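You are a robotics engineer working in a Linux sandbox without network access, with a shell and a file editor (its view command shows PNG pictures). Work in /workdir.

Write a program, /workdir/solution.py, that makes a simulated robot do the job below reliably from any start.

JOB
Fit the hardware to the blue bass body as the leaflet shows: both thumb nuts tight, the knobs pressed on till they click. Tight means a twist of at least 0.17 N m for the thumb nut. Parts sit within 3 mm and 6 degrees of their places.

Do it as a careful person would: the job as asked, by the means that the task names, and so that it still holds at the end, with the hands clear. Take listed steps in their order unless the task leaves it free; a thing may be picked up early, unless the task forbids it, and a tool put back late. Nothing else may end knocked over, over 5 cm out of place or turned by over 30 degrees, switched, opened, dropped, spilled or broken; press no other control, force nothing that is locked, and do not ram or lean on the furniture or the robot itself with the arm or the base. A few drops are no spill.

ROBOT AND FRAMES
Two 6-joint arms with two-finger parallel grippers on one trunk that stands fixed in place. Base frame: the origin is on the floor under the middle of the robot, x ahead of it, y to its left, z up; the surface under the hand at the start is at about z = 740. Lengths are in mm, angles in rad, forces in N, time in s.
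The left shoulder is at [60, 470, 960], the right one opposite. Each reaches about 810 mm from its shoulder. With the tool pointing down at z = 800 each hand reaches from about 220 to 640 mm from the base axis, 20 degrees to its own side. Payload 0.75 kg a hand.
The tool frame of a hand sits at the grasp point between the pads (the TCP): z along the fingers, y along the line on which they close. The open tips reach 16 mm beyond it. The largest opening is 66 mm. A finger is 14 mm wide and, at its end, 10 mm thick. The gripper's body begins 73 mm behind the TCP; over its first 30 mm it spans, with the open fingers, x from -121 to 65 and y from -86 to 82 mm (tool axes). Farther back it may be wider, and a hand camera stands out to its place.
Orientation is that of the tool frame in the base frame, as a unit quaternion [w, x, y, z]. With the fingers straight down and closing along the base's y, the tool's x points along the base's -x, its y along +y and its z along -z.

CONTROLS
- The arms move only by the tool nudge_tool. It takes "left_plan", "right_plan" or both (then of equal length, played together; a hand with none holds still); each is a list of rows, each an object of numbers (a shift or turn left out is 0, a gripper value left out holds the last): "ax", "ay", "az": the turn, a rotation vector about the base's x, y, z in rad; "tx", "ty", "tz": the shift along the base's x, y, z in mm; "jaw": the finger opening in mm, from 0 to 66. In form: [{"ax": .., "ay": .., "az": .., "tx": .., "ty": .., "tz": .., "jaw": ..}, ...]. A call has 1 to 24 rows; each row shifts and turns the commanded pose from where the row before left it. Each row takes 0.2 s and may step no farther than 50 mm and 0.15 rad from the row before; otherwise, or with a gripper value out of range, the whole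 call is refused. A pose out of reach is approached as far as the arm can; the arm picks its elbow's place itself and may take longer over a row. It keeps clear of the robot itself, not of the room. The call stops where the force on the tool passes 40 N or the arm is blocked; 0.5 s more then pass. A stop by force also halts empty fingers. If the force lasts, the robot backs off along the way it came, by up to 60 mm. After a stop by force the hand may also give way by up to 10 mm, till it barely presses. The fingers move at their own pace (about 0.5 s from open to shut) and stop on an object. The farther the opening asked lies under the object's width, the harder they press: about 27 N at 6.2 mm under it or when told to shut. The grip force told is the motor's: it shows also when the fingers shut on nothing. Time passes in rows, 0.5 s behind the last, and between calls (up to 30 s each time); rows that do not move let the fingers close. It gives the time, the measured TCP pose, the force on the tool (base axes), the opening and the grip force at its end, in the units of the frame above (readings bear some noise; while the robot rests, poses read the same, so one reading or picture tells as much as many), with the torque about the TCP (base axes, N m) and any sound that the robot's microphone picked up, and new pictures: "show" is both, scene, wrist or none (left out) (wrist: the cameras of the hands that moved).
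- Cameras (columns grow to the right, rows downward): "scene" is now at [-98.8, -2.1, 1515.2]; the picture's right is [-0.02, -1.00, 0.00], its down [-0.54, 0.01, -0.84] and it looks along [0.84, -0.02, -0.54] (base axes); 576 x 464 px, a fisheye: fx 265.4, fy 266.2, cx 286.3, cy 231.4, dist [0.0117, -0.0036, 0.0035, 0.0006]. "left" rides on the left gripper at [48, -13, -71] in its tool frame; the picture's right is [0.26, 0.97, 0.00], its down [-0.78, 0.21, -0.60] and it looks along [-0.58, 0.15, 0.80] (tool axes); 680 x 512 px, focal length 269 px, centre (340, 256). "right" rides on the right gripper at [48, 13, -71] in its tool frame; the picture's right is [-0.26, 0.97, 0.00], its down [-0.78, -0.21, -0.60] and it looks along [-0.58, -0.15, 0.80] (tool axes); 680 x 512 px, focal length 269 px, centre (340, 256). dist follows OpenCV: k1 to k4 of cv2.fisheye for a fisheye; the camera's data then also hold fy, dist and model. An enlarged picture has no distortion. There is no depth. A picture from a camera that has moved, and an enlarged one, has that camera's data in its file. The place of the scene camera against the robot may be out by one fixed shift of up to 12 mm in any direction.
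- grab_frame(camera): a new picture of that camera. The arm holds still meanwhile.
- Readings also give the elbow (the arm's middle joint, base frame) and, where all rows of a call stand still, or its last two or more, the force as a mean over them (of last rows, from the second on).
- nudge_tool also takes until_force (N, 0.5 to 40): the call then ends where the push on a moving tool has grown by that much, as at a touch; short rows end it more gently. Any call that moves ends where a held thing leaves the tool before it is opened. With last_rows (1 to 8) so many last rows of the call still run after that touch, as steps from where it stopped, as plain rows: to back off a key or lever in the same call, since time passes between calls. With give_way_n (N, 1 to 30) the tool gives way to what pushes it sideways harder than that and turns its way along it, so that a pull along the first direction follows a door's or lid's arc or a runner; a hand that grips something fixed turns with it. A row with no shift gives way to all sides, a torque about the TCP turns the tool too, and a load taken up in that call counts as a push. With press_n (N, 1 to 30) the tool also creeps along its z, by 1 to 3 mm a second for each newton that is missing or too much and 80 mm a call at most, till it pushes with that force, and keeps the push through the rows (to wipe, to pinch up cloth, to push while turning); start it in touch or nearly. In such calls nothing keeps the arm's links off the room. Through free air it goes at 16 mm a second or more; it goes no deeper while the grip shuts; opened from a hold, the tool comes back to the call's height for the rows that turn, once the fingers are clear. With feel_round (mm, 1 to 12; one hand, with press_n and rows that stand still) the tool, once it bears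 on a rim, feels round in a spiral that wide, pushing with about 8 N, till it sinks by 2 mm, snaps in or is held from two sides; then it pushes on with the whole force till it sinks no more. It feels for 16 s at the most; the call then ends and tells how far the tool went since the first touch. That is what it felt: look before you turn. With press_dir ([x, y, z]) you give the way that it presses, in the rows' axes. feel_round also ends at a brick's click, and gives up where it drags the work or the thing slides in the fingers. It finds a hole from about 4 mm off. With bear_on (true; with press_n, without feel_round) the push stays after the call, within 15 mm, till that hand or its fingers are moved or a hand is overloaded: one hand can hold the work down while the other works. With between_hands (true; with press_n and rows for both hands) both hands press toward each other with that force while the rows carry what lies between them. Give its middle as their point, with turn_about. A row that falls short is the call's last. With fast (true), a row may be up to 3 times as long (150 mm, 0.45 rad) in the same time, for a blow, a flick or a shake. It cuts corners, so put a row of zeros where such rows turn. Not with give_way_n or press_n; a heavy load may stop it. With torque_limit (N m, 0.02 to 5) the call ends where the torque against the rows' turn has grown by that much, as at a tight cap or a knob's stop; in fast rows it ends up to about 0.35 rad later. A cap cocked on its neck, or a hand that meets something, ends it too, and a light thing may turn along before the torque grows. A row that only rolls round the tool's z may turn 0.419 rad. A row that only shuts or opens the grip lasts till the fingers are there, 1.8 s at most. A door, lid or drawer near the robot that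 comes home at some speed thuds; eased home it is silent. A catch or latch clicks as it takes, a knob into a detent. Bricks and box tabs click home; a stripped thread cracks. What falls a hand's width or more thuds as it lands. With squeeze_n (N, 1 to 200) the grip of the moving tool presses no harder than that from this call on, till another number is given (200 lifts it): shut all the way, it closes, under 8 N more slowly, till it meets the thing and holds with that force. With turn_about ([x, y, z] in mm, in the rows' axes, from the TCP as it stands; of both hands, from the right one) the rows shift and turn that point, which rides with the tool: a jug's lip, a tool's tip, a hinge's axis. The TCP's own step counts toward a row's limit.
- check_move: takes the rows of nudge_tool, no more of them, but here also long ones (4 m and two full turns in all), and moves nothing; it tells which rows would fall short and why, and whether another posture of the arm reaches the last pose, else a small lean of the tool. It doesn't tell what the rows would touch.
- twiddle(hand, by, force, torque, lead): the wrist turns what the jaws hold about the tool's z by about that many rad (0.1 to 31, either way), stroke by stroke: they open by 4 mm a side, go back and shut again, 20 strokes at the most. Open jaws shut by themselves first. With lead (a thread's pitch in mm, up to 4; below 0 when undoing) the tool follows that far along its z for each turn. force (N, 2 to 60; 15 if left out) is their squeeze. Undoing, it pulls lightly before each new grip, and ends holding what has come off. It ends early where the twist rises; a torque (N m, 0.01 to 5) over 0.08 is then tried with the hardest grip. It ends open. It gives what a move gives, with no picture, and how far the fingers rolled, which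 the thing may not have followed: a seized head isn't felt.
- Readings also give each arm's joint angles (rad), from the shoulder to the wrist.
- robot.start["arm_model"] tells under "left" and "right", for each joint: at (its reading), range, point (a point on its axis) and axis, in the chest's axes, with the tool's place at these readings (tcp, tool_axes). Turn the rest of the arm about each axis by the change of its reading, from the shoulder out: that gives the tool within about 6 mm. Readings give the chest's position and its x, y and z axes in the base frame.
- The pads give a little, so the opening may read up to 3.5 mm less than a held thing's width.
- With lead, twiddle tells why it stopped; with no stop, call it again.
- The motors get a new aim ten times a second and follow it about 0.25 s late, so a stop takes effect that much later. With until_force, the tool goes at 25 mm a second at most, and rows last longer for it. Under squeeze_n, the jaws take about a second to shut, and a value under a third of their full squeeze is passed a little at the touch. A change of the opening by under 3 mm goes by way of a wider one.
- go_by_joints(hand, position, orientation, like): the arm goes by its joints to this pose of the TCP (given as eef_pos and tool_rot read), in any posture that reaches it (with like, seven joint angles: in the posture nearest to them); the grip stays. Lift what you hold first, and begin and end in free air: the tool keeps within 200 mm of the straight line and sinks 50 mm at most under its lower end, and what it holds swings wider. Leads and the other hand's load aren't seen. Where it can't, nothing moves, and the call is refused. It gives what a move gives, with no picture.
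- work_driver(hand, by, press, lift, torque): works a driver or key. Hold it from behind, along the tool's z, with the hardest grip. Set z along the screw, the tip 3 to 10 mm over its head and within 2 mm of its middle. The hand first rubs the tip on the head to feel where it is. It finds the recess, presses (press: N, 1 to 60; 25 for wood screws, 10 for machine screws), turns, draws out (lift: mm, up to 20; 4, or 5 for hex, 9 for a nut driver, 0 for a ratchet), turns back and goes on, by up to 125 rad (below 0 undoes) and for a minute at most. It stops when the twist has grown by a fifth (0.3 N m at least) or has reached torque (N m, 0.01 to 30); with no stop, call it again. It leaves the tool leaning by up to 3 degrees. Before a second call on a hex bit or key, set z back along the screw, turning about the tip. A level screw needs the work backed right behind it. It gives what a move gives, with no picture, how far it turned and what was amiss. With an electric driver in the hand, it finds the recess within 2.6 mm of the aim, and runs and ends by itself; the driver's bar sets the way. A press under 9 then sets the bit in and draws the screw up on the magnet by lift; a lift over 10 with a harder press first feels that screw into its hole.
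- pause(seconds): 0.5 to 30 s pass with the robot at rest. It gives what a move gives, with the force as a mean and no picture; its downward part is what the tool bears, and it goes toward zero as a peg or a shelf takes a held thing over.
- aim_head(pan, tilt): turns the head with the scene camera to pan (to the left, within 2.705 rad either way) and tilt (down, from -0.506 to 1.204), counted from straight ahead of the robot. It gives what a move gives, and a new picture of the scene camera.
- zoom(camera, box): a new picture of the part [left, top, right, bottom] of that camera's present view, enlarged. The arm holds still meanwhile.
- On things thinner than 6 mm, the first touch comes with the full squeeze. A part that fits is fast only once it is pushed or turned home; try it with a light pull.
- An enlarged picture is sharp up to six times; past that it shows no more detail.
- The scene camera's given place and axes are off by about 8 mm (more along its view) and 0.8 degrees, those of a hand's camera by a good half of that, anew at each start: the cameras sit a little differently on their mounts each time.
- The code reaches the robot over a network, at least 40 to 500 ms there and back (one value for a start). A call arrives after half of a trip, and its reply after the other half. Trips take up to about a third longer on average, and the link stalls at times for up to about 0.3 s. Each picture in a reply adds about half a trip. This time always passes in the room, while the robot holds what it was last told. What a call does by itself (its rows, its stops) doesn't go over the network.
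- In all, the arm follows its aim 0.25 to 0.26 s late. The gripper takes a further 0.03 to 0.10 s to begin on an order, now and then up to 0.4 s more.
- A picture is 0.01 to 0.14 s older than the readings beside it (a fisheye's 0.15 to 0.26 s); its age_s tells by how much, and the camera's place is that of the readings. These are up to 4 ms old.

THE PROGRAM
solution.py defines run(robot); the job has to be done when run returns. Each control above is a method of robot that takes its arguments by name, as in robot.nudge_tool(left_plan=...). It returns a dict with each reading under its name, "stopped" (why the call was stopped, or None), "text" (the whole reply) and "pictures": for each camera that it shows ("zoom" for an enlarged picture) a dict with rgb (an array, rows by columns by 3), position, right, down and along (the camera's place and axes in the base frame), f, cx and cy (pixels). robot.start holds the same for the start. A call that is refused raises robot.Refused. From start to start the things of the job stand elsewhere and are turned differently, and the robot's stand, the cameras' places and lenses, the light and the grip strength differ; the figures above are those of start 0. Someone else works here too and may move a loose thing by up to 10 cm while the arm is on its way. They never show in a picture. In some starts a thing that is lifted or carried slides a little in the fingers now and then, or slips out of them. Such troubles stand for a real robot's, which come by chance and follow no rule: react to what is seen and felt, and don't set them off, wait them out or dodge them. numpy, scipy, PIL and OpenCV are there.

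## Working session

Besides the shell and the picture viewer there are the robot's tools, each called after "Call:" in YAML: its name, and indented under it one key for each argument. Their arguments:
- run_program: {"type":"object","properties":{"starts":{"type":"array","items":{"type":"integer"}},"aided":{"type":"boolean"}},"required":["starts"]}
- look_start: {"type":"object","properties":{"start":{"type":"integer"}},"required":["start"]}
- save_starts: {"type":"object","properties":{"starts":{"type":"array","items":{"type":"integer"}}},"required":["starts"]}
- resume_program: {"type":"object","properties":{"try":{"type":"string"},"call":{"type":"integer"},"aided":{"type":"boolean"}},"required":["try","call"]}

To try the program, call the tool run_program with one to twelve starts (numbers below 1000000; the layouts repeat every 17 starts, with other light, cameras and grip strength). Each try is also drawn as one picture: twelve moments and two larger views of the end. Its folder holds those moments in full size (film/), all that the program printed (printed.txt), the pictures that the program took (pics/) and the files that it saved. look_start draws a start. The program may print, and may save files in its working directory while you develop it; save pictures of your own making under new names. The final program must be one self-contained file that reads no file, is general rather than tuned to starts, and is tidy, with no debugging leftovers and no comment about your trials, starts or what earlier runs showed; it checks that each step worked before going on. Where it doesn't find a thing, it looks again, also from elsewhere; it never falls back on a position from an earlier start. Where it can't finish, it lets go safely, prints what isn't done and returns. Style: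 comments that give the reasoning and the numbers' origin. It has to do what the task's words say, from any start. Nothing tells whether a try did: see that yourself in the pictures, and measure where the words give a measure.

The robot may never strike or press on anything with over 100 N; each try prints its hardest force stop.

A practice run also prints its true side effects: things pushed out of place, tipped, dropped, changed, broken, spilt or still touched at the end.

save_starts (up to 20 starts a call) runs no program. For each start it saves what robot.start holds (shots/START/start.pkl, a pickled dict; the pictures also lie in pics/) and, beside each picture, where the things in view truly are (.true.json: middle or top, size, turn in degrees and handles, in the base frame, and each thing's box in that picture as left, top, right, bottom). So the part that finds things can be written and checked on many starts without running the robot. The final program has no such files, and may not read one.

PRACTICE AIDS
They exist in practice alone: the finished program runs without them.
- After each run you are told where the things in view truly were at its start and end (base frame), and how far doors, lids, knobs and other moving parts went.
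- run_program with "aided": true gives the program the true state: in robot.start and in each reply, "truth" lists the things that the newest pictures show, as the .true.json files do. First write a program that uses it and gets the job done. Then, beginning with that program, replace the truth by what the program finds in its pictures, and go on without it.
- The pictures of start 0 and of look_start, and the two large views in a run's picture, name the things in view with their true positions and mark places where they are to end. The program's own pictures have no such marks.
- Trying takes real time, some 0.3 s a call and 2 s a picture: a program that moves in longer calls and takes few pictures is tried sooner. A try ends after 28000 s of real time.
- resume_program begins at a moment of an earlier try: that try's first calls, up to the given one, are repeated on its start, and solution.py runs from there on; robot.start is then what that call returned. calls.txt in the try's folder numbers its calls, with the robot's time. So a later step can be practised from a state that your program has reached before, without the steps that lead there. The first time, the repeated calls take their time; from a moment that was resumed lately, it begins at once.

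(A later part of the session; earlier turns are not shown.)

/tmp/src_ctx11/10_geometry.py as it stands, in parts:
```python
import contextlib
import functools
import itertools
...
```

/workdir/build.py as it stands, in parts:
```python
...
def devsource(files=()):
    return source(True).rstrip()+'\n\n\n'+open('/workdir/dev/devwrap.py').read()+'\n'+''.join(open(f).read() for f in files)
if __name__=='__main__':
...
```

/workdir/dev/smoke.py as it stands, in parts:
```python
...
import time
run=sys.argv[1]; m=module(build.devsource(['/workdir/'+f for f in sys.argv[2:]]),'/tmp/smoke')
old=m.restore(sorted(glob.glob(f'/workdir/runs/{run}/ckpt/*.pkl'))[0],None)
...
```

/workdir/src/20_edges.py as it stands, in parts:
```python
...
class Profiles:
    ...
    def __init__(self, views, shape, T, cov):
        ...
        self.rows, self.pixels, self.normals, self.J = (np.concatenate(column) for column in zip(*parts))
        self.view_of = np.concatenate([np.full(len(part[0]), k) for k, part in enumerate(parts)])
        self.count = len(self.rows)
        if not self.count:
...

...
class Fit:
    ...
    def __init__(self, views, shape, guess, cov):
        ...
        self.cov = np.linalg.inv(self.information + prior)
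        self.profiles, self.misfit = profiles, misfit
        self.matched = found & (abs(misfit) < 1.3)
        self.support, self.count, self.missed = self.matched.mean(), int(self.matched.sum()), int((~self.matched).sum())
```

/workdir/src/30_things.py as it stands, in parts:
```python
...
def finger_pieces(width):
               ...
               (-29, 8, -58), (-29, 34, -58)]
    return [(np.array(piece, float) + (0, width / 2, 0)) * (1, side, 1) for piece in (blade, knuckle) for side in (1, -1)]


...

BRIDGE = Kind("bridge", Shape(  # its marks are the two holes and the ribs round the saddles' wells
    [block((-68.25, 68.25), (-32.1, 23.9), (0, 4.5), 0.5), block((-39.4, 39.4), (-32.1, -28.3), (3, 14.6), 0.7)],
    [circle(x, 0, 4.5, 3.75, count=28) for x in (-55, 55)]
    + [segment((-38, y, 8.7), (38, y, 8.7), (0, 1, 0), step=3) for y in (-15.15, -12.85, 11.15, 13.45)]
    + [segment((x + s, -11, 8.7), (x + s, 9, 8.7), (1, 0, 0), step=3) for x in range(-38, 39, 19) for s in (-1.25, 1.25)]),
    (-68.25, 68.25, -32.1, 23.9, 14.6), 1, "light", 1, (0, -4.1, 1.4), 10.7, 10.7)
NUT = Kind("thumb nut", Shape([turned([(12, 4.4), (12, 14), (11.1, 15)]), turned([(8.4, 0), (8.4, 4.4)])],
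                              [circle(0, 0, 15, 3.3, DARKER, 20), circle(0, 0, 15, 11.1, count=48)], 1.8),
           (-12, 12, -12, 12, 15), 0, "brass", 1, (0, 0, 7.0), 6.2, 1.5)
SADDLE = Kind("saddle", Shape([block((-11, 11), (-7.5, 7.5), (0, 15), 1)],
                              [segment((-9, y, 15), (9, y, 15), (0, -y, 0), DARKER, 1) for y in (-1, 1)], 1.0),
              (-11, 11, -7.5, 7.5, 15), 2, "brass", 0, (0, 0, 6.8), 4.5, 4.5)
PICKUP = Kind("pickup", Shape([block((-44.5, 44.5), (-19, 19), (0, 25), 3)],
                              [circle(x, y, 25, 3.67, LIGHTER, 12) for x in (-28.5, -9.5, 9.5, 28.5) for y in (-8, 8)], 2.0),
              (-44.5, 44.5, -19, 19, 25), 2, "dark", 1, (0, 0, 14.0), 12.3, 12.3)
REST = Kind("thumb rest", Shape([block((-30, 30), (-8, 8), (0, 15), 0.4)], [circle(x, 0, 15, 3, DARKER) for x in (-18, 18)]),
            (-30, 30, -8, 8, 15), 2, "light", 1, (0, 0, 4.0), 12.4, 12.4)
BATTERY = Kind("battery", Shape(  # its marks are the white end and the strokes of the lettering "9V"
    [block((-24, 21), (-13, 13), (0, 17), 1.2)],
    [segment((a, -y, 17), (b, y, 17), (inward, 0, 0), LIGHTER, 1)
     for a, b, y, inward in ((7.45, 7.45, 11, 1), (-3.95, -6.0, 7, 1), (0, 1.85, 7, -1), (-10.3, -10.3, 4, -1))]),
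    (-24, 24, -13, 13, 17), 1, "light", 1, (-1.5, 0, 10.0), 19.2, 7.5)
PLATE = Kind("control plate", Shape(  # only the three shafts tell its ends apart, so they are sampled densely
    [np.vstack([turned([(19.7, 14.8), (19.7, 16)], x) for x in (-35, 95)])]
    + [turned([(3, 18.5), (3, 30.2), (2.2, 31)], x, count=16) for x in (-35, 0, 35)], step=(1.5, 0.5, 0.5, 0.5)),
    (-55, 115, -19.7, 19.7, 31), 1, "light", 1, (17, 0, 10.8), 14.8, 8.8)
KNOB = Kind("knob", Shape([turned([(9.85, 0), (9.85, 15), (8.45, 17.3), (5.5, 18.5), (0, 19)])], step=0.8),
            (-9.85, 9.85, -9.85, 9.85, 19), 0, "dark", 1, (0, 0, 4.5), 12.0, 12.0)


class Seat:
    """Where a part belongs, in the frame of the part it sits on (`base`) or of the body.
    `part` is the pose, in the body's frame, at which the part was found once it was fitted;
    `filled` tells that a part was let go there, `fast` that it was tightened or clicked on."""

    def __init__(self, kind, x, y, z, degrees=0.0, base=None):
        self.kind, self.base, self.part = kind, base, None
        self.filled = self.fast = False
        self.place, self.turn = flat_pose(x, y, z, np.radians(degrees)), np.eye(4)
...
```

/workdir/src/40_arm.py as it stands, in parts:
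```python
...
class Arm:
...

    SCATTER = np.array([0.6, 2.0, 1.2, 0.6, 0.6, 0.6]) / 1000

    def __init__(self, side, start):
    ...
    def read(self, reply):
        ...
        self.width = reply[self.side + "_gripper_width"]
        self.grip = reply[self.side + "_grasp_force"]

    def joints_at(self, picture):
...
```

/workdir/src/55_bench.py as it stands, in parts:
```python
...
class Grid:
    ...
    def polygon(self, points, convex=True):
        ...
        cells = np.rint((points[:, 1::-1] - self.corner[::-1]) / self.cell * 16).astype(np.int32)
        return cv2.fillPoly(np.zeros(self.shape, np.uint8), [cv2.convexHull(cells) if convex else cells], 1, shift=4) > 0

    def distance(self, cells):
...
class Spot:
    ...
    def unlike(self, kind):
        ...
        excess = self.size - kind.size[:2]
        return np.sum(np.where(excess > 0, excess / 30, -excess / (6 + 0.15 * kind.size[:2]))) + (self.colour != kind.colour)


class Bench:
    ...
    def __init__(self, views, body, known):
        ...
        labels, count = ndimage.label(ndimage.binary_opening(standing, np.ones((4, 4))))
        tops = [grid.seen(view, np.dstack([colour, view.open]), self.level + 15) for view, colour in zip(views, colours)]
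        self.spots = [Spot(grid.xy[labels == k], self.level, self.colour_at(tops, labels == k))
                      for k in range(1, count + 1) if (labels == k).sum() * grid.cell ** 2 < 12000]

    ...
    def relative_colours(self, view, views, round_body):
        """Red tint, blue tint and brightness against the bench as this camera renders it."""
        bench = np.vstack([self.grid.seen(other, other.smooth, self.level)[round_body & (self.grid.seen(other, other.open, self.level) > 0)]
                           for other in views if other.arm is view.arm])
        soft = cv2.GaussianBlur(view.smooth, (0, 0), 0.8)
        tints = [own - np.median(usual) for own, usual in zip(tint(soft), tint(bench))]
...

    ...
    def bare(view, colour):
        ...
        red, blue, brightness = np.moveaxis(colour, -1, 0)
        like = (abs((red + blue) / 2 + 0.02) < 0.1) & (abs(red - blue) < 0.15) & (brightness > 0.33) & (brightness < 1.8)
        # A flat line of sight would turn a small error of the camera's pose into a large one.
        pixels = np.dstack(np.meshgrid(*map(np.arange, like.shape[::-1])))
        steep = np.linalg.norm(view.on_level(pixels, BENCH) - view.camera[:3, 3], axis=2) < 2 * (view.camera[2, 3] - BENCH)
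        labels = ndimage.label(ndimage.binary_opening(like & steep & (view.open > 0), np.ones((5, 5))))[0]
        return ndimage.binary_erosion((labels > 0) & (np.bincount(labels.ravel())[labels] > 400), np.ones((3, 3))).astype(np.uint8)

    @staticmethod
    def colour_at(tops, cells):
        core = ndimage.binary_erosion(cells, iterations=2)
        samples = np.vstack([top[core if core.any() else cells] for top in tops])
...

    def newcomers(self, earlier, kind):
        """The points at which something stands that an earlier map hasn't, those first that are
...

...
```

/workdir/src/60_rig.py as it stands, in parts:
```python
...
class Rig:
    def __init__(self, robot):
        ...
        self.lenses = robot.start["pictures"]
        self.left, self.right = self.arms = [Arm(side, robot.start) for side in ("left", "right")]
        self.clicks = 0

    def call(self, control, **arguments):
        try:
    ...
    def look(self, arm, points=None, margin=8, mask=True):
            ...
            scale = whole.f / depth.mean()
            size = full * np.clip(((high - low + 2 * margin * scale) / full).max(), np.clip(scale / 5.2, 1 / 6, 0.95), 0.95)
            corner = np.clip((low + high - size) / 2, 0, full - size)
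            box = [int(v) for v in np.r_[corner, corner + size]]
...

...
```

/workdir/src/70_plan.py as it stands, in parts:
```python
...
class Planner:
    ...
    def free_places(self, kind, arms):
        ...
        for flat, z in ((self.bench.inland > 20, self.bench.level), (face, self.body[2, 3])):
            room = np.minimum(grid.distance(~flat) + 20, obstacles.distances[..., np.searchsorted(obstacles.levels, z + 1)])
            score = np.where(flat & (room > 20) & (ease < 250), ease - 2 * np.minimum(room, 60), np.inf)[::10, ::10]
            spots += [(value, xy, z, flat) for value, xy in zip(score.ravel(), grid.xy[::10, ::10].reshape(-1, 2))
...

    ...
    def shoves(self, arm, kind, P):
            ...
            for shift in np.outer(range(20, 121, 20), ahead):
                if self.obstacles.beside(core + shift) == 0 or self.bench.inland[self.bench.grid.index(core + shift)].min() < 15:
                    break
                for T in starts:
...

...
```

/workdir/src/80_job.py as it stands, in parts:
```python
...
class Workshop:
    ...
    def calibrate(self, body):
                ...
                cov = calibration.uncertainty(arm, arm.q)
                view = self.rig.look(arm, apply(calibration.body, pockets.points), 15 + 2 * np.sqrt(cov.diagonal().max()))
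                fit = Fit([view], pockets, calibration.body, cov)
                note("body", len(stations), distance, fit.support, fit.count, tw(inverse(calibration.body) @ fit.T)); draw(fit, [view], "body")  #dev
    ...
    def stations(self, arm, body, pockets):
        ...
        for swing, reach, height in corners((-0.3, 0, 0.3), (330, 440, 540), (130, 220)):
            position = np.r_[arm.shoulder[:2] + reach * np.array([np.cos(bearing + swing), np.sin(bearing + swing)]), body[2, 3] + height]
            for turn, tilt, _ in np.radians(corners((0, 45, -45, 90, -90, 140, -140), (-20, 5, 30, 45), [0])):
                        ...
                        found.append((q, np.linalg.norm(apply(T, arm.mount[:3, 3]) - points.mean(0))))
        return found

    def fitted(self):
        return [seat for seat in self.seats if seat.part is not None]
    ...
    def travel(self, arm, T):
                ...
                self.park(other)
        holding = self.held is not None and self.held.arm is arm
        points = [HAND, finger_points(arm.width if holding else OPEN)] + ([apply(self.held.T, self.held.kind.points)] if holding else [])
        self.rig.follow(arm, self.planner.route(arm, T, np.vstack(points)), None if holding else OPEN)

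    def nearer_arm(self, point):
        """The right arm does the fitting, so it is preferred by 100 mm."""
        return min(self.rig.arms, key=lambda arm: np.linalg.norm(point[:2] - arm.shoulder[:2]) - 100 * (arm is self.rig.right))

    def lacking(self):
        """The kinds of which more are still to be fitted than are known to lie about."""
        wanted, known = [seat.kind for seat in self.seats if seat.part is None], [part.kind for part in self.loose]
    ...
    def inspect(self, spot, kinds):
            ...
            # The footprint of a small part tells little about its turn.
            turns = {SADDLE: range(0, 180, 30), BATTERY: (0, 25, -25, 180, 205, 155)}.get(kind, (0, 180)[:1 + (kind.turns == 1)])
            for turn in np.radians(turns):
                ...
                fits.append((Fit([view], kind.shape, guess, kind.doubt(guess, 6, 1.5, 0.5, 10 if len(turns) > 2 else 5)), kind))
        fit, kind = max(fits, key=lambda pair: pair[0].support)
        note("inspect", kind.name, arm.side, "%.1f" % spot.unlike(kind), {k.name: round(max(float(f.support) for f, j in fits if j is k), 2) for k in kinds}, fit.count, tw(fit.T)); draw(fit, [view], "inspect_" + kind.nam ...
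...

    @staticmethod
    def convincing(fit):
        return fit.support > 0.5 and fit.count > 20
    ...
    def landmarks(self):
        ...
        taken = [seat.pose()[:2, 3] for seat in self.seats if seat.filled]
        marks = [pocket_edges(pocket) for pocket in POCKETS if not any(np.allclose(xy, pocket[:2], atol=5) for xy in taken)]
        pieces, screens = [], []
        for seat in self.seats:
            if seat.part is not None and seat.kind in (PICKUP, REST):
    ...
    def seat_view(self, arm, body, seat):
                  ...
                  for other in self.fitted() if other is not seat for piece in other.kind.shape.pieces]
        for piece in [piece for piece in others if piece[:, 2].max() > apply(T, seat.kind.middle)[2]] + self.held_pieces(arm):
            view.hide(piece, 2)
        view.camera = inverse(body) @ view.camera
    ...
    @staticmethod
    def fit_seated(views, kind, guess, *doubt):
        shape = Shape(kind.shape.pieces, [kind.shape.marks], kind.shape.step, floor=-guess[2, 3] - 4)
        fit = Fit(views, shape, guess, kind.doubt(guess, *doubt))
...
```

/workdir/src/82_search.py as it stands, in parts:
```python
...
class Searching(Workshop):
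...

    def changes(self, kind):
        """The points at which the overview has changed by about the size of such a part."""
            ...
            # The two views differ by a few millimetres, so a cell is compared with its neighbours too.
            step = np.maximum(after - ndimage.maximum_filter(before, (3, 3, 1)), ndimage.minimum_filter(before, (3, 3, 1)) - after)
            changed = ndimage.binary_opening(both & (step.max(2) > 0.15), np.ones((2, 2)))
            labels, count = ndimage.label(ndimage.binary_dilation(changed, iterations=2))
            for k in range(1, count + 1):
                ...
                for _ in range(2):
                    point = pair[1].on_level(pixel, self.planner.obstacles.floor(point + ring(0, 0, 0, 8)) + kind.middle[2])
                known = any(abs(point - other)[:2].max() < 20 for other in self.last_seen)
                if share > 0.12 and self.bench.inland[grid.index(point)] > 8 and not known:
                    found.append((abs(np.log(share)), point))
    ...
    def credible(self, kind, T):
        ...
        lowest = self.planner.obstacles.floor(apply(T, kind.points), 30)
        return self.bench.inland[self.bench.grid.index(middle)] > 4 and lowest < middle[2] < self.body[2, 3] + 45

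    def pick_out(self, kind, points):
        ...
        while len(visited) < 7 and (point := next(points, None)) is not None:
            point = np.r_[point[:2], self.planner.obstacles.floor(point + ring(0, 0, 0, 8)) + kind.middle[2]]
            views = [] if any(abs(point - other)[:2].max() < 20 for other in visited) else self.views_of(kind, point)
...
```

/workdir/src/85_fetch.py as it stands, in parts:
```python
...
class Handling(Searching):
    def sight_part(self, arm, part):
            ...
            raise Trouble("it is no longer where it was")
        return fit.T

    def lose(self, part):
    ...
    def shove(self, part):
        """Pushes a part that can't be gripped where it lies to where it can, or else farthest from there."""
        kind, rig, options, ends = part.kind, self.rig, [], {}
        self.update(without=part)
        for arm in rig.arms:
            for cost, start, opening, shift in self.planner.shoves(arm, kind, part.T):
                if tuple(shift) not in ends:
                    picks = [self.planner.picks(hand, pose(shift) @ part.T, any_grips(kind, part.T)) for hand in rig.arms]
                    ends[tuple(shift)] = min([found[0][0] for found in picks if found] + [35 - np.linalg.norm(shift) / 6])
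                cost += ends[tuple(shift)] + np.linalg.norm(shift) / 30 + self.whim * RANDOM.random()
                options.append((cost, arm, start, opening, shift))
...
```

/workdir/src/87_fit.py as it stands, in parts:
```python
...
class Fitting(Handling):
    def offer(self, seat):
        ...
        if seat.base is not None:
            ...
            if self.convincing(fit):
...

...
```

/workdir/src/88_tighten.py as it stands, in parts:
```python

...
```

```bash
cd /workdir && cat > /tmp/e5.py <<'E'
import sys; sys.path.insert(0,'/workdir/dev')
from ed import *
f='src/10_geometry.py'
sub(f,'import contextlib\n','''"""Fits the hardware to the bass body in the leaflet's order: the bridge, its two thumb nuts (tight), four
saddles, two pickups, the thumb rest, the battery, the control plate and three knobs (till they click).

The seats leave under 1 mm of play, while the tool and its camera are read millimetres and degrees off. So
the program
  - maps the bench with both hand cameras,
  - calibrates the joints and the cameras on the body's pockets and on its own fingertips,
  - measures each part by fitting its edges to enlarged pictures, right before the grip and again in the hand,
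  - fits all parts with the right hand, after either hand has moved them to where that can take them,
  - looks at each part in its seat, and searches for one that has slipped away or has been moved.

Lengths are in mm and angles in rad; tolerances and standard deviations are in mm and degrees.
"""

import contextlib
''')
f='src/20_edges.py'
sub(f,'''for k, part in enumerate(parts)])
''','''for k, part in enumerate(parts)])  #dev
''')
between(f,'''        self.profiles, self.misfit = profiles, misfit''',None,'''        matched = found & (abs(misfit) < 1.3)
        self.profiles, self.misfit, self.matched = profiles, misfit, matched  #dev
        self.support, self.count, self.missed = matched.mean(), int(matched.sum()), int((~matched).sum())
''')
f='src/30_things.py'
sub(f,'''    return [(np.array(piece, float) + (0, width / 2, 0)) * (1, side, 1) for piece in (blade, knuckle) for side in (1, -1)]
''','''    return [np.add(piece, (0, width / 2, 0)) * (1, side, 1) for piece in (blade, knuckle) for side in (1, -1)]
''')
between(f,'BRIDGE = Kind(','class Seat:','''BRIDGE = Kind("bridge", Shape(  # its marks are the two holes and the ribs round the saddles' wells
    [block((-68.25, 68.25), (-32.1, 23.9), (0, 4.5), 0.5), block((-39.4, 39.4), (-32.1, -28.3), (3, 14.6), 0.7)],
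    [circle(x, 0, 4.5, 3.75, count=28) for x in (-55, 55)]
    + [segment((-38, y, 8.7), (38, y, 8.7), (0, 1, 0), step=3) for y in (-15.15, -12.85, 11.15, 13.45)]
    + [segment((x + side, -11, 8.7), (x + side, 9, 8.7), (1, 0, 0), step=3)
       for x in range(-38, 39, 19) for side in (-1.25, 1.25)]),
    box=(-68.25, 68.25, -32.1, 23.9, 14.6), turns=1, colour="light",
    across=1, hold=(0, -4.1, 1.4), entry=10.7, depth=10.7)
NUT = Kind("thumb nut", Shape(
    [turned([(12, 4.4), (12, 14), (11.1, 15)]), turned([(8.4, 0), (8.4, 4.4)])],
    [circle(0, 0, 15, 3.3, DARKER, 20), circle(0, 0, 15, 11.1, count=48)], step=1.8),
    box=(-12, 12, -12, 12, 15), turns=0, colour="brass", across=1, hold=(0, 0, 7.0), entry=6.2, depth=1.5)
SADDLE = Kind("saddle", Shape(  # its marks are the sides of the string's groove
    [block((-11, 11), (-7.5, 7.5), (0, 15), 1)],
    [segment((-9, y, 15), (9, y, 15), (0, -y, 0), DARKER, 1) for y in (-1, 1)], step=1.0),
    box=(-11, 11, -7.5, 7.5, 15), turns=2, colour="brass", across=0, hold=(0, 0, 6.8), entry=4.5, depth=4.5)
PICKUP = Kind("pickup", Shape(  # its marks are the eight poles
    [block((-44.5, 44.5), (-19, 19), (0, 25), 3)],
    [circle(x, y, 25, 3.67, LIGHTER, 12) for x in (-28.5, -9.5, 9.5, 28.5) for y in (-8, 8)], step=2.0),
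    box=(-44.5, 44.5, -19, 19, 25), turns=2, colour="dark", across=1, hold=(0, 0, 14.0), entry=12.3, depth=12.3)
REST = Kind("thumb rest", Shape(  # its marks are the holes for the pins
    [block((-30, 30), (-8, 8), (0, 15), 0.4)], [circle(x, 0, 15, 3, DARKER) for x in (-18, 18)]),
    box=(-30, 30, -8, 8, 15), turns=2, colour="light", across=1, hold=(0, 0, 4.0), entry=12.4, depth=12.4)
BATTERY = Kind("battery", Shape(  # its marks are the white end and the strokes of the lettering "9V"
    [block((-24, 21), (-13, 13), (0, 17), 1.2)],
    [segment((a, -y, 17), (b, y, 17), (inward, 0, 0), LIGHTER, 1)
     for a, b, y, inward in ((7.45, 7.45, 11, 1), (-3.95, -6.0, 7, 1), (0, 1.85, 7, -1), (-10.3, -10.3, 4, -1))]),
    box=(-24, 24, -13, 13, 17), turns=1, colour="light", across=1, hold=(-1.5, 0, 10.0), entry=19.2, depth=7.5)
PLATE = Kind("control plate", Shape(  # only the three shafts tell its ends apart, so they are sampled densely
    [np.vstack([turned([(19.7, 14.8), (19.7, 16)], x) for x in (-35, 95)])]
    + [turned([(3, 18.5), (3, 30.2), (2.2, 31)], x, count=16) for x in (-35, 0, 35)], step=(1.5, 0.5, 0.5, 0.5)),
    box=(-55, 115, -19.7, 19.7, 31), turns=1, colour="light", across=1, hold=(17, 0, 10.8), entry=14.8, depth=8.8)
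KNOB = Kind("knob", Shape([turned([(9.85, 0), (9.85, 15), (8.45, 17.3), (5.5, 18.5), (0, 19)])], step=0.8),
            box=(-9.85, 9.85, -9.85, 9.85, 19), turns=0, colour="dark",
            across=1, hold=(0, 0, 4.5), entry=12.0, depth=12.0)


''')
f='src/40_arm.py'
sub(f,'''"_grasp_force"]
''','''"_grasp_force"]  #dev
''')
sub(f,'''    SCATTER = np.array([0.6, 2.0, 1.2, 0.6, 0.6, 0.6]) / 1000
''','''    SCATTER = np.array([0.6, 2.0, 1.2, 0.6, 0.6, 0.6]) / 1000  # of where each joint stops; measured in free air
''')
f='src/55_bench.py'
sub(f,'''        return cv2.fillPoly(np.zeros(self.shape, np.uint8), [cv2.convexHull(cells) if convex else cells], 1, shift=4) > 0
''','''        outline = cv2.convexHull(cells) if convex else cells
        return cv2.fillPoly(np.zeros(self.shape, np.uint8), [outline], 1, shift=4) > 0
''')
sub(f,'''        return np.sum(np.where(excess > 0, excess / 30, -excess / (6 + 0.15 * kind.size[:2]))) + (self.colour != kind.colour)
''','''        misfit = np.where(excess > 0, excess / 30, -excess / (6 + 0.15 * kind.size[:2]))
        return misfit.sum() + (self.colour != kind.colour)
''')
sub(f,'''self.level + 15) for view, colour in zip(views, colours)]''','''self.level + 15)
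                for view, colour in zip(views, colours)]''')
sub(f,'''        bench = np.vstack([self.grid.seen(other, other.smooth, self.level)[round_body & (self.grid.seen(other, other.open, self.level) > 0)]
                           for other in views if other.arm is view.arm])
''','''        seen = functools.partial(self.grid.seen, z=self.level)
        bench = np.vstack([seen(other, other.smooth)[round_body & (seen(other, other.open) > 0)]
                           for other in views if other.arm is view.arm])
''')
between(f,'''        like = (abs((red + blue)''','''    @staticmethod
    def colour_at''','''        like = (abs((red + blue) / 2 + 0.02) < 0.1) & (abs(red - blue) < 0.15)
        like &= (brightness > 0.33) & (brightness < 1.8) & (view.open > 0)
        # A flat line of sight would turn a small error of the camera's pose into a large one.
        pixels, eye = np.dstack(np.meshgrid(*map(np.arange, like.shape[::-1]))), view.camera[:3, 3]
        steep = np.linalg.norm(view.on_level(pixels, BENCH) - eye, axis=2) < 2 * (eye[2] - BENCH)
        labels = ndimage.label(ndimage.binary_opening(like & steep, np.ones((5, 5))))[0]
        large = (labels > 0) & (np.bincount(labels.ravel())[labels] > 400)
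        return ndimage.binary_erosion(large, np.ones((3, 3))).astype(np.uint8)

''')
f='src/60_rig.py'
sub(f,'''        self.left, self.right = self.arms = [Arm(side, robot.start) for side in ("left", "right")]
''','''        self.arms = [Arm(side, robot.start) for side in ("left", "right")]
        self.right = self.arms[1]
        self.left = self.arms[0]  #dev
''')
sub(f,'''            size = full * np.clip(((high - low + 2 * margin * scale) / full).max(), np.clip(scale / 5.2, 1 / 6, 0.95), 0.95)
''','''            least = np.clip(scale / 5.2, 1 / 6, 0.95)
            size = full * np.clip(((high - low + 2 * margin * scale) / full).max(), least, 0.95)
''')
f='src/70_plan.py'
sub(f,'''            room = np.minimum(grid.distance(~flat) + 20, obstacles.distances[..., np.searchsorted(obstacles.levels, z + 1)])
''','''            from_things = obstacles.distances[..., np.searchsorted(obstacles.levels, z + 1)]
            room = np.minimum(grid.distance(~flat) + 20, from_things)
''')
sub(f,'''                if self.obstacles.beside(core + shift) == 0 or self.bench.inland[self.bench.grid.index(core + shift)].min() < 15:
''','''                if self.obstacles.beside(core + shift) == 0 or self.bench.margin(core + shift) < 15:
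''')
sub('src/55_bench.py','''    def newcomers(self''','''    def margin(self, points):
        """How far the points stay inside the bench's edge."""
        return self.inland[self.grid.index(points)].min()

    def newcomers(self''')
f='src/82_search.py'
sub(f,'self.bench.inland[grid.index(point)] > 8','self.bench.margin(point) > 8')
sub(f,'self.bench.inland[self.bench.grid.index(middle)] > 4','self.bench.margin(middle) > 4')
sub(f,'''            step = np.maximum(after - ndimage.maximum_filter(before, (3, 3, 1)), ndimage.minimum_filter(before, (3, 3, 1)) - after)
''','''            step = np.maximum(after - ndimage.maximum_filter(before, (3, 3, 1)),
                              ndimage.minimum_filter(before, (3, 3, 1)) - after)
''')
sub(f,'''pair[1].on_level(pixel, self.planner.obstacles.floor(point + ring(0, 0, 0, 8)) + kind.middle[2])''','''pair[1].on_level(pixel, self.height_at(kind, point))''')
sub(f,'''np.r_[point[:2], self.planner.obstacles.floor(point + ring(0, 0, 0, 8)) + kind.middle[2]]''','''np.r_[point[:2], self.height_at(kind, point)]''')
sub(f,'''    def changes(self, kind):''','''    def height_at(self, kind, point):
        """The height of the middle of a part that lies about there."""
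        return self.planner.obstacles.floor(point + ring(0, 0, 0, 8)) + kind.middle[2]

    def changes(self, kind):''')
f='src/80_job.py'
sub(f,'''                view = self.rig.look(arm, apply(calibration.body, pockets.points), 15 + 2 * np.sqrt(cov.diagonal().max()))
''','''                margin = 15 + 2 * np.sqrt(cov.diagonal().max())
                view = self.rig.look(arm, apply(calibration.body, pockets.points), margin)
''')
between(f,'''            position = np.r_[arm.shoulder[:2] + reach''','''        return found

    def fitted''','''            position = apply(flat_pose(*arm.shoulder[:2], body[2, 3], bearing + swing), (reach, 0, height))
            if position[0] > points[:, 0].mean() + 40 or abs(position[1]) > 450:
                continue
            for turn, tilt, _ in np.radians(corners((0, 45, -45, 90, -90, 140, -140), (-20, 5, 30, 45), [0])):
                T = pose(position, tool_axes(bearing + turn, tilt))
                q = arm.joints_for(T) if view.shows(apply(inverse(T), points)).mean() > 0.75 else None
                if q is not None:
                    found.append((q, np.linalg.norm(apply(T, arm.mount[:3, 3]) - points.mean(0))))
''')
between(f,'''        holding = self.held is not None and self.held.arm is arm''','''    def lacking''','''        holding = self.held is not None and self.held.arm is arm
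        points = [HAND, finger_points(arm.width), self.held.points()] if holding else [HAND, finger_points(OPEN)]
        self.rig.follow(arm, self.planner.route(arm, T, np.vstack(points)), None if holding else OPEN)

    def nearer_arm(self, point):
        """The right arm does the fitting, so it is preferred by 100 mm."""
        left, right = (np.linalg.norm(point[:2] - arm.shoulder[:2]) for arm in self.rig.arms)
        return self.rig.arms[int(right - 100 < left)]

''')
between(f,'''            turns = {SADDLE: range''','''        fit, kind = max(fits''','''            turns = {SADDLE: range(0, 180, 30), BATTERY: (0, 25, -25, 180, 205, 155)}.get(kind)
            for turn in np.radians(turns or (0, 180)[:1 + (kind.turns == 1)]):
                guess = flat_pose(*spot.middle, spot.yaw + turn) @ kind.resting(np.eye(4))
                fits.append((Fit([view], kind.shape, guess, kind.doubt(guess, 6, 1.5, 0.5, 10 if turns else 5)), kind))
''')
sub(f,'''        marks = [pocket_edges(pocket) for pocket in POCKETS if not any(np.allclose(xy, pocket[:2], atol=5) for xy in taken)]
''','''        marks = [pocket_edges(pocket) for pocket in POCKETS
                 if not any(np.allclose(xy, pocket[:2], atol=5) for xy in taken)]
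''')
sub(f,'''        for piece in [piece for piece in others if piece[:, 2].max() > apply(T, seat.kind.middle)[2]] + self.held_pieces(arm):
''','''        higher = [piece for piece in others if piece[:, 2].max() > apply(T, seat.kind.middle)[2]]
        for piece in higher + self.held_pieces(arm):
''')
sub(f,'''    def fit_seated(views, kind, guess, *doubt):
''','''    def fit_seated(views, kind, guess, doubt):
        """Fits a part in its seat, of which nothing shows from 4 mm under the body's face down."""
''')
sub(f,'''        return fit
''','''        return fit
''')
s=open('/workdir/'+f).read().rstrip('\n')+'''

    def sight_fitted(self, arm, body, seat, doubt):
        """Finds a fitted part anew from where the hand is."""
        return self.fit_seated([self.seat_view(arm, body, seat)], seat.kind, seat.part, doubt)
'''
open('/workdir/'+f,'w').write(s)
f='src/85_fetch.py'
sub(f,'''                    picks = [self.planner.picks(hand, pose(shift) @ part.T, any_grips(kind, part.T)) for hand in rig.arms]
                    ends[tuple(shift)] = min([found[0][0] for found in picks if found] + [35 - np.linalg.norm(shift) / 6])
''','''                    there = pose(shift) @ part.T
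                    picks = [pick for hand in rig.arms for pick in self.planner.picks(hand, there, grips_there)]
                    ends[tuple(shift)] = min([pick[0] for pick in picks] + [35 - np.linalg.norm(shift) / 6])
''')
sub(f,'''        kind, rig, options, ends = part.kind, self.rig, [], {}
''','''        kind, rig, options, ends = part.kind, self.rig, [], {}
        grips_there = any_grips(kind, part.T)
''')
f='src/87_fit.py'
sub(f,'''            fit = self.fit_seated([self.seat_view(arm, body, seat.base)], seat.base.kind, seat.base.part, 0.6, 0.3, 0.4, 0.4)
''','''            fit = self.sight_fitted(arm, body, seat.base, doubt=(0.6, 0.3, 0.4, 0.4))
''')
sub(f,'''        for T in max(itertools.product(poses, poses), key=lambda pair: np.linalg.norm((pair[0] - pair[1])[:3, :3] @ GAZE)):
''','''        pairs = itertools.product(poses, poses)
        for T in max(pairs, key=lambda pair: np.linalg.norm((pair[0] - pair[1])[:3, :3] @ GAZE)):
''')
sub(f,'''        fit = self.likelier(*[self.fit_seated(views, kind, guess, mm, mm, turn, turn) for mm, turn in ((1, 1.5), (4, 6))])
''','''        fit = self.likelier(self.fit_seated(views, kind, guess, doubt=(1, 1, 1.5, 1.5)),
                            self.fit_seated(views, kind, guess, doubt=(4, 4, 6, 6)))
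''')
f='src/90_run.py'
sub(f,'''[self.fit_seated([self.seat_view(arm, body, seat)], kind, seat.part, 1, 0.5, 1, 1.5) for seat in seats]''','''[self.sight_fitted(arm, body, seat, doubt=(1, 0.5, 1, 1.5)) for seat in seats]''')
f='src/88_tighten.py'
sub(f,'def snug(self, goal, hold):','def snug(self):')
sub(f,'''            st(self, goal, hold, reply, "snug")  #dev''','''            note("snug", reply["right_wrist_torque"][2])  #dev''')
sub(f,'self.snug(goal, hold)','self.snug()')
E
python3 /tmp/e5.py && python3 build.py && awk 'length>120{print FNR": "$0}' solution.py; python3 build.py dev && timeout 400 python3 -W ignore dev/smoke.py 024_start66 2>&1 | tail -3 | cut -c1-200; ls pics | head -40
```

```text
2485 lines
2627 lines
pictures 278 files 0
All parts are fitted.
calls 541 fitted 15 66 s
all_scene.png
leaf.png
leaf_all.png
m.png
m2.png
m3.png
```

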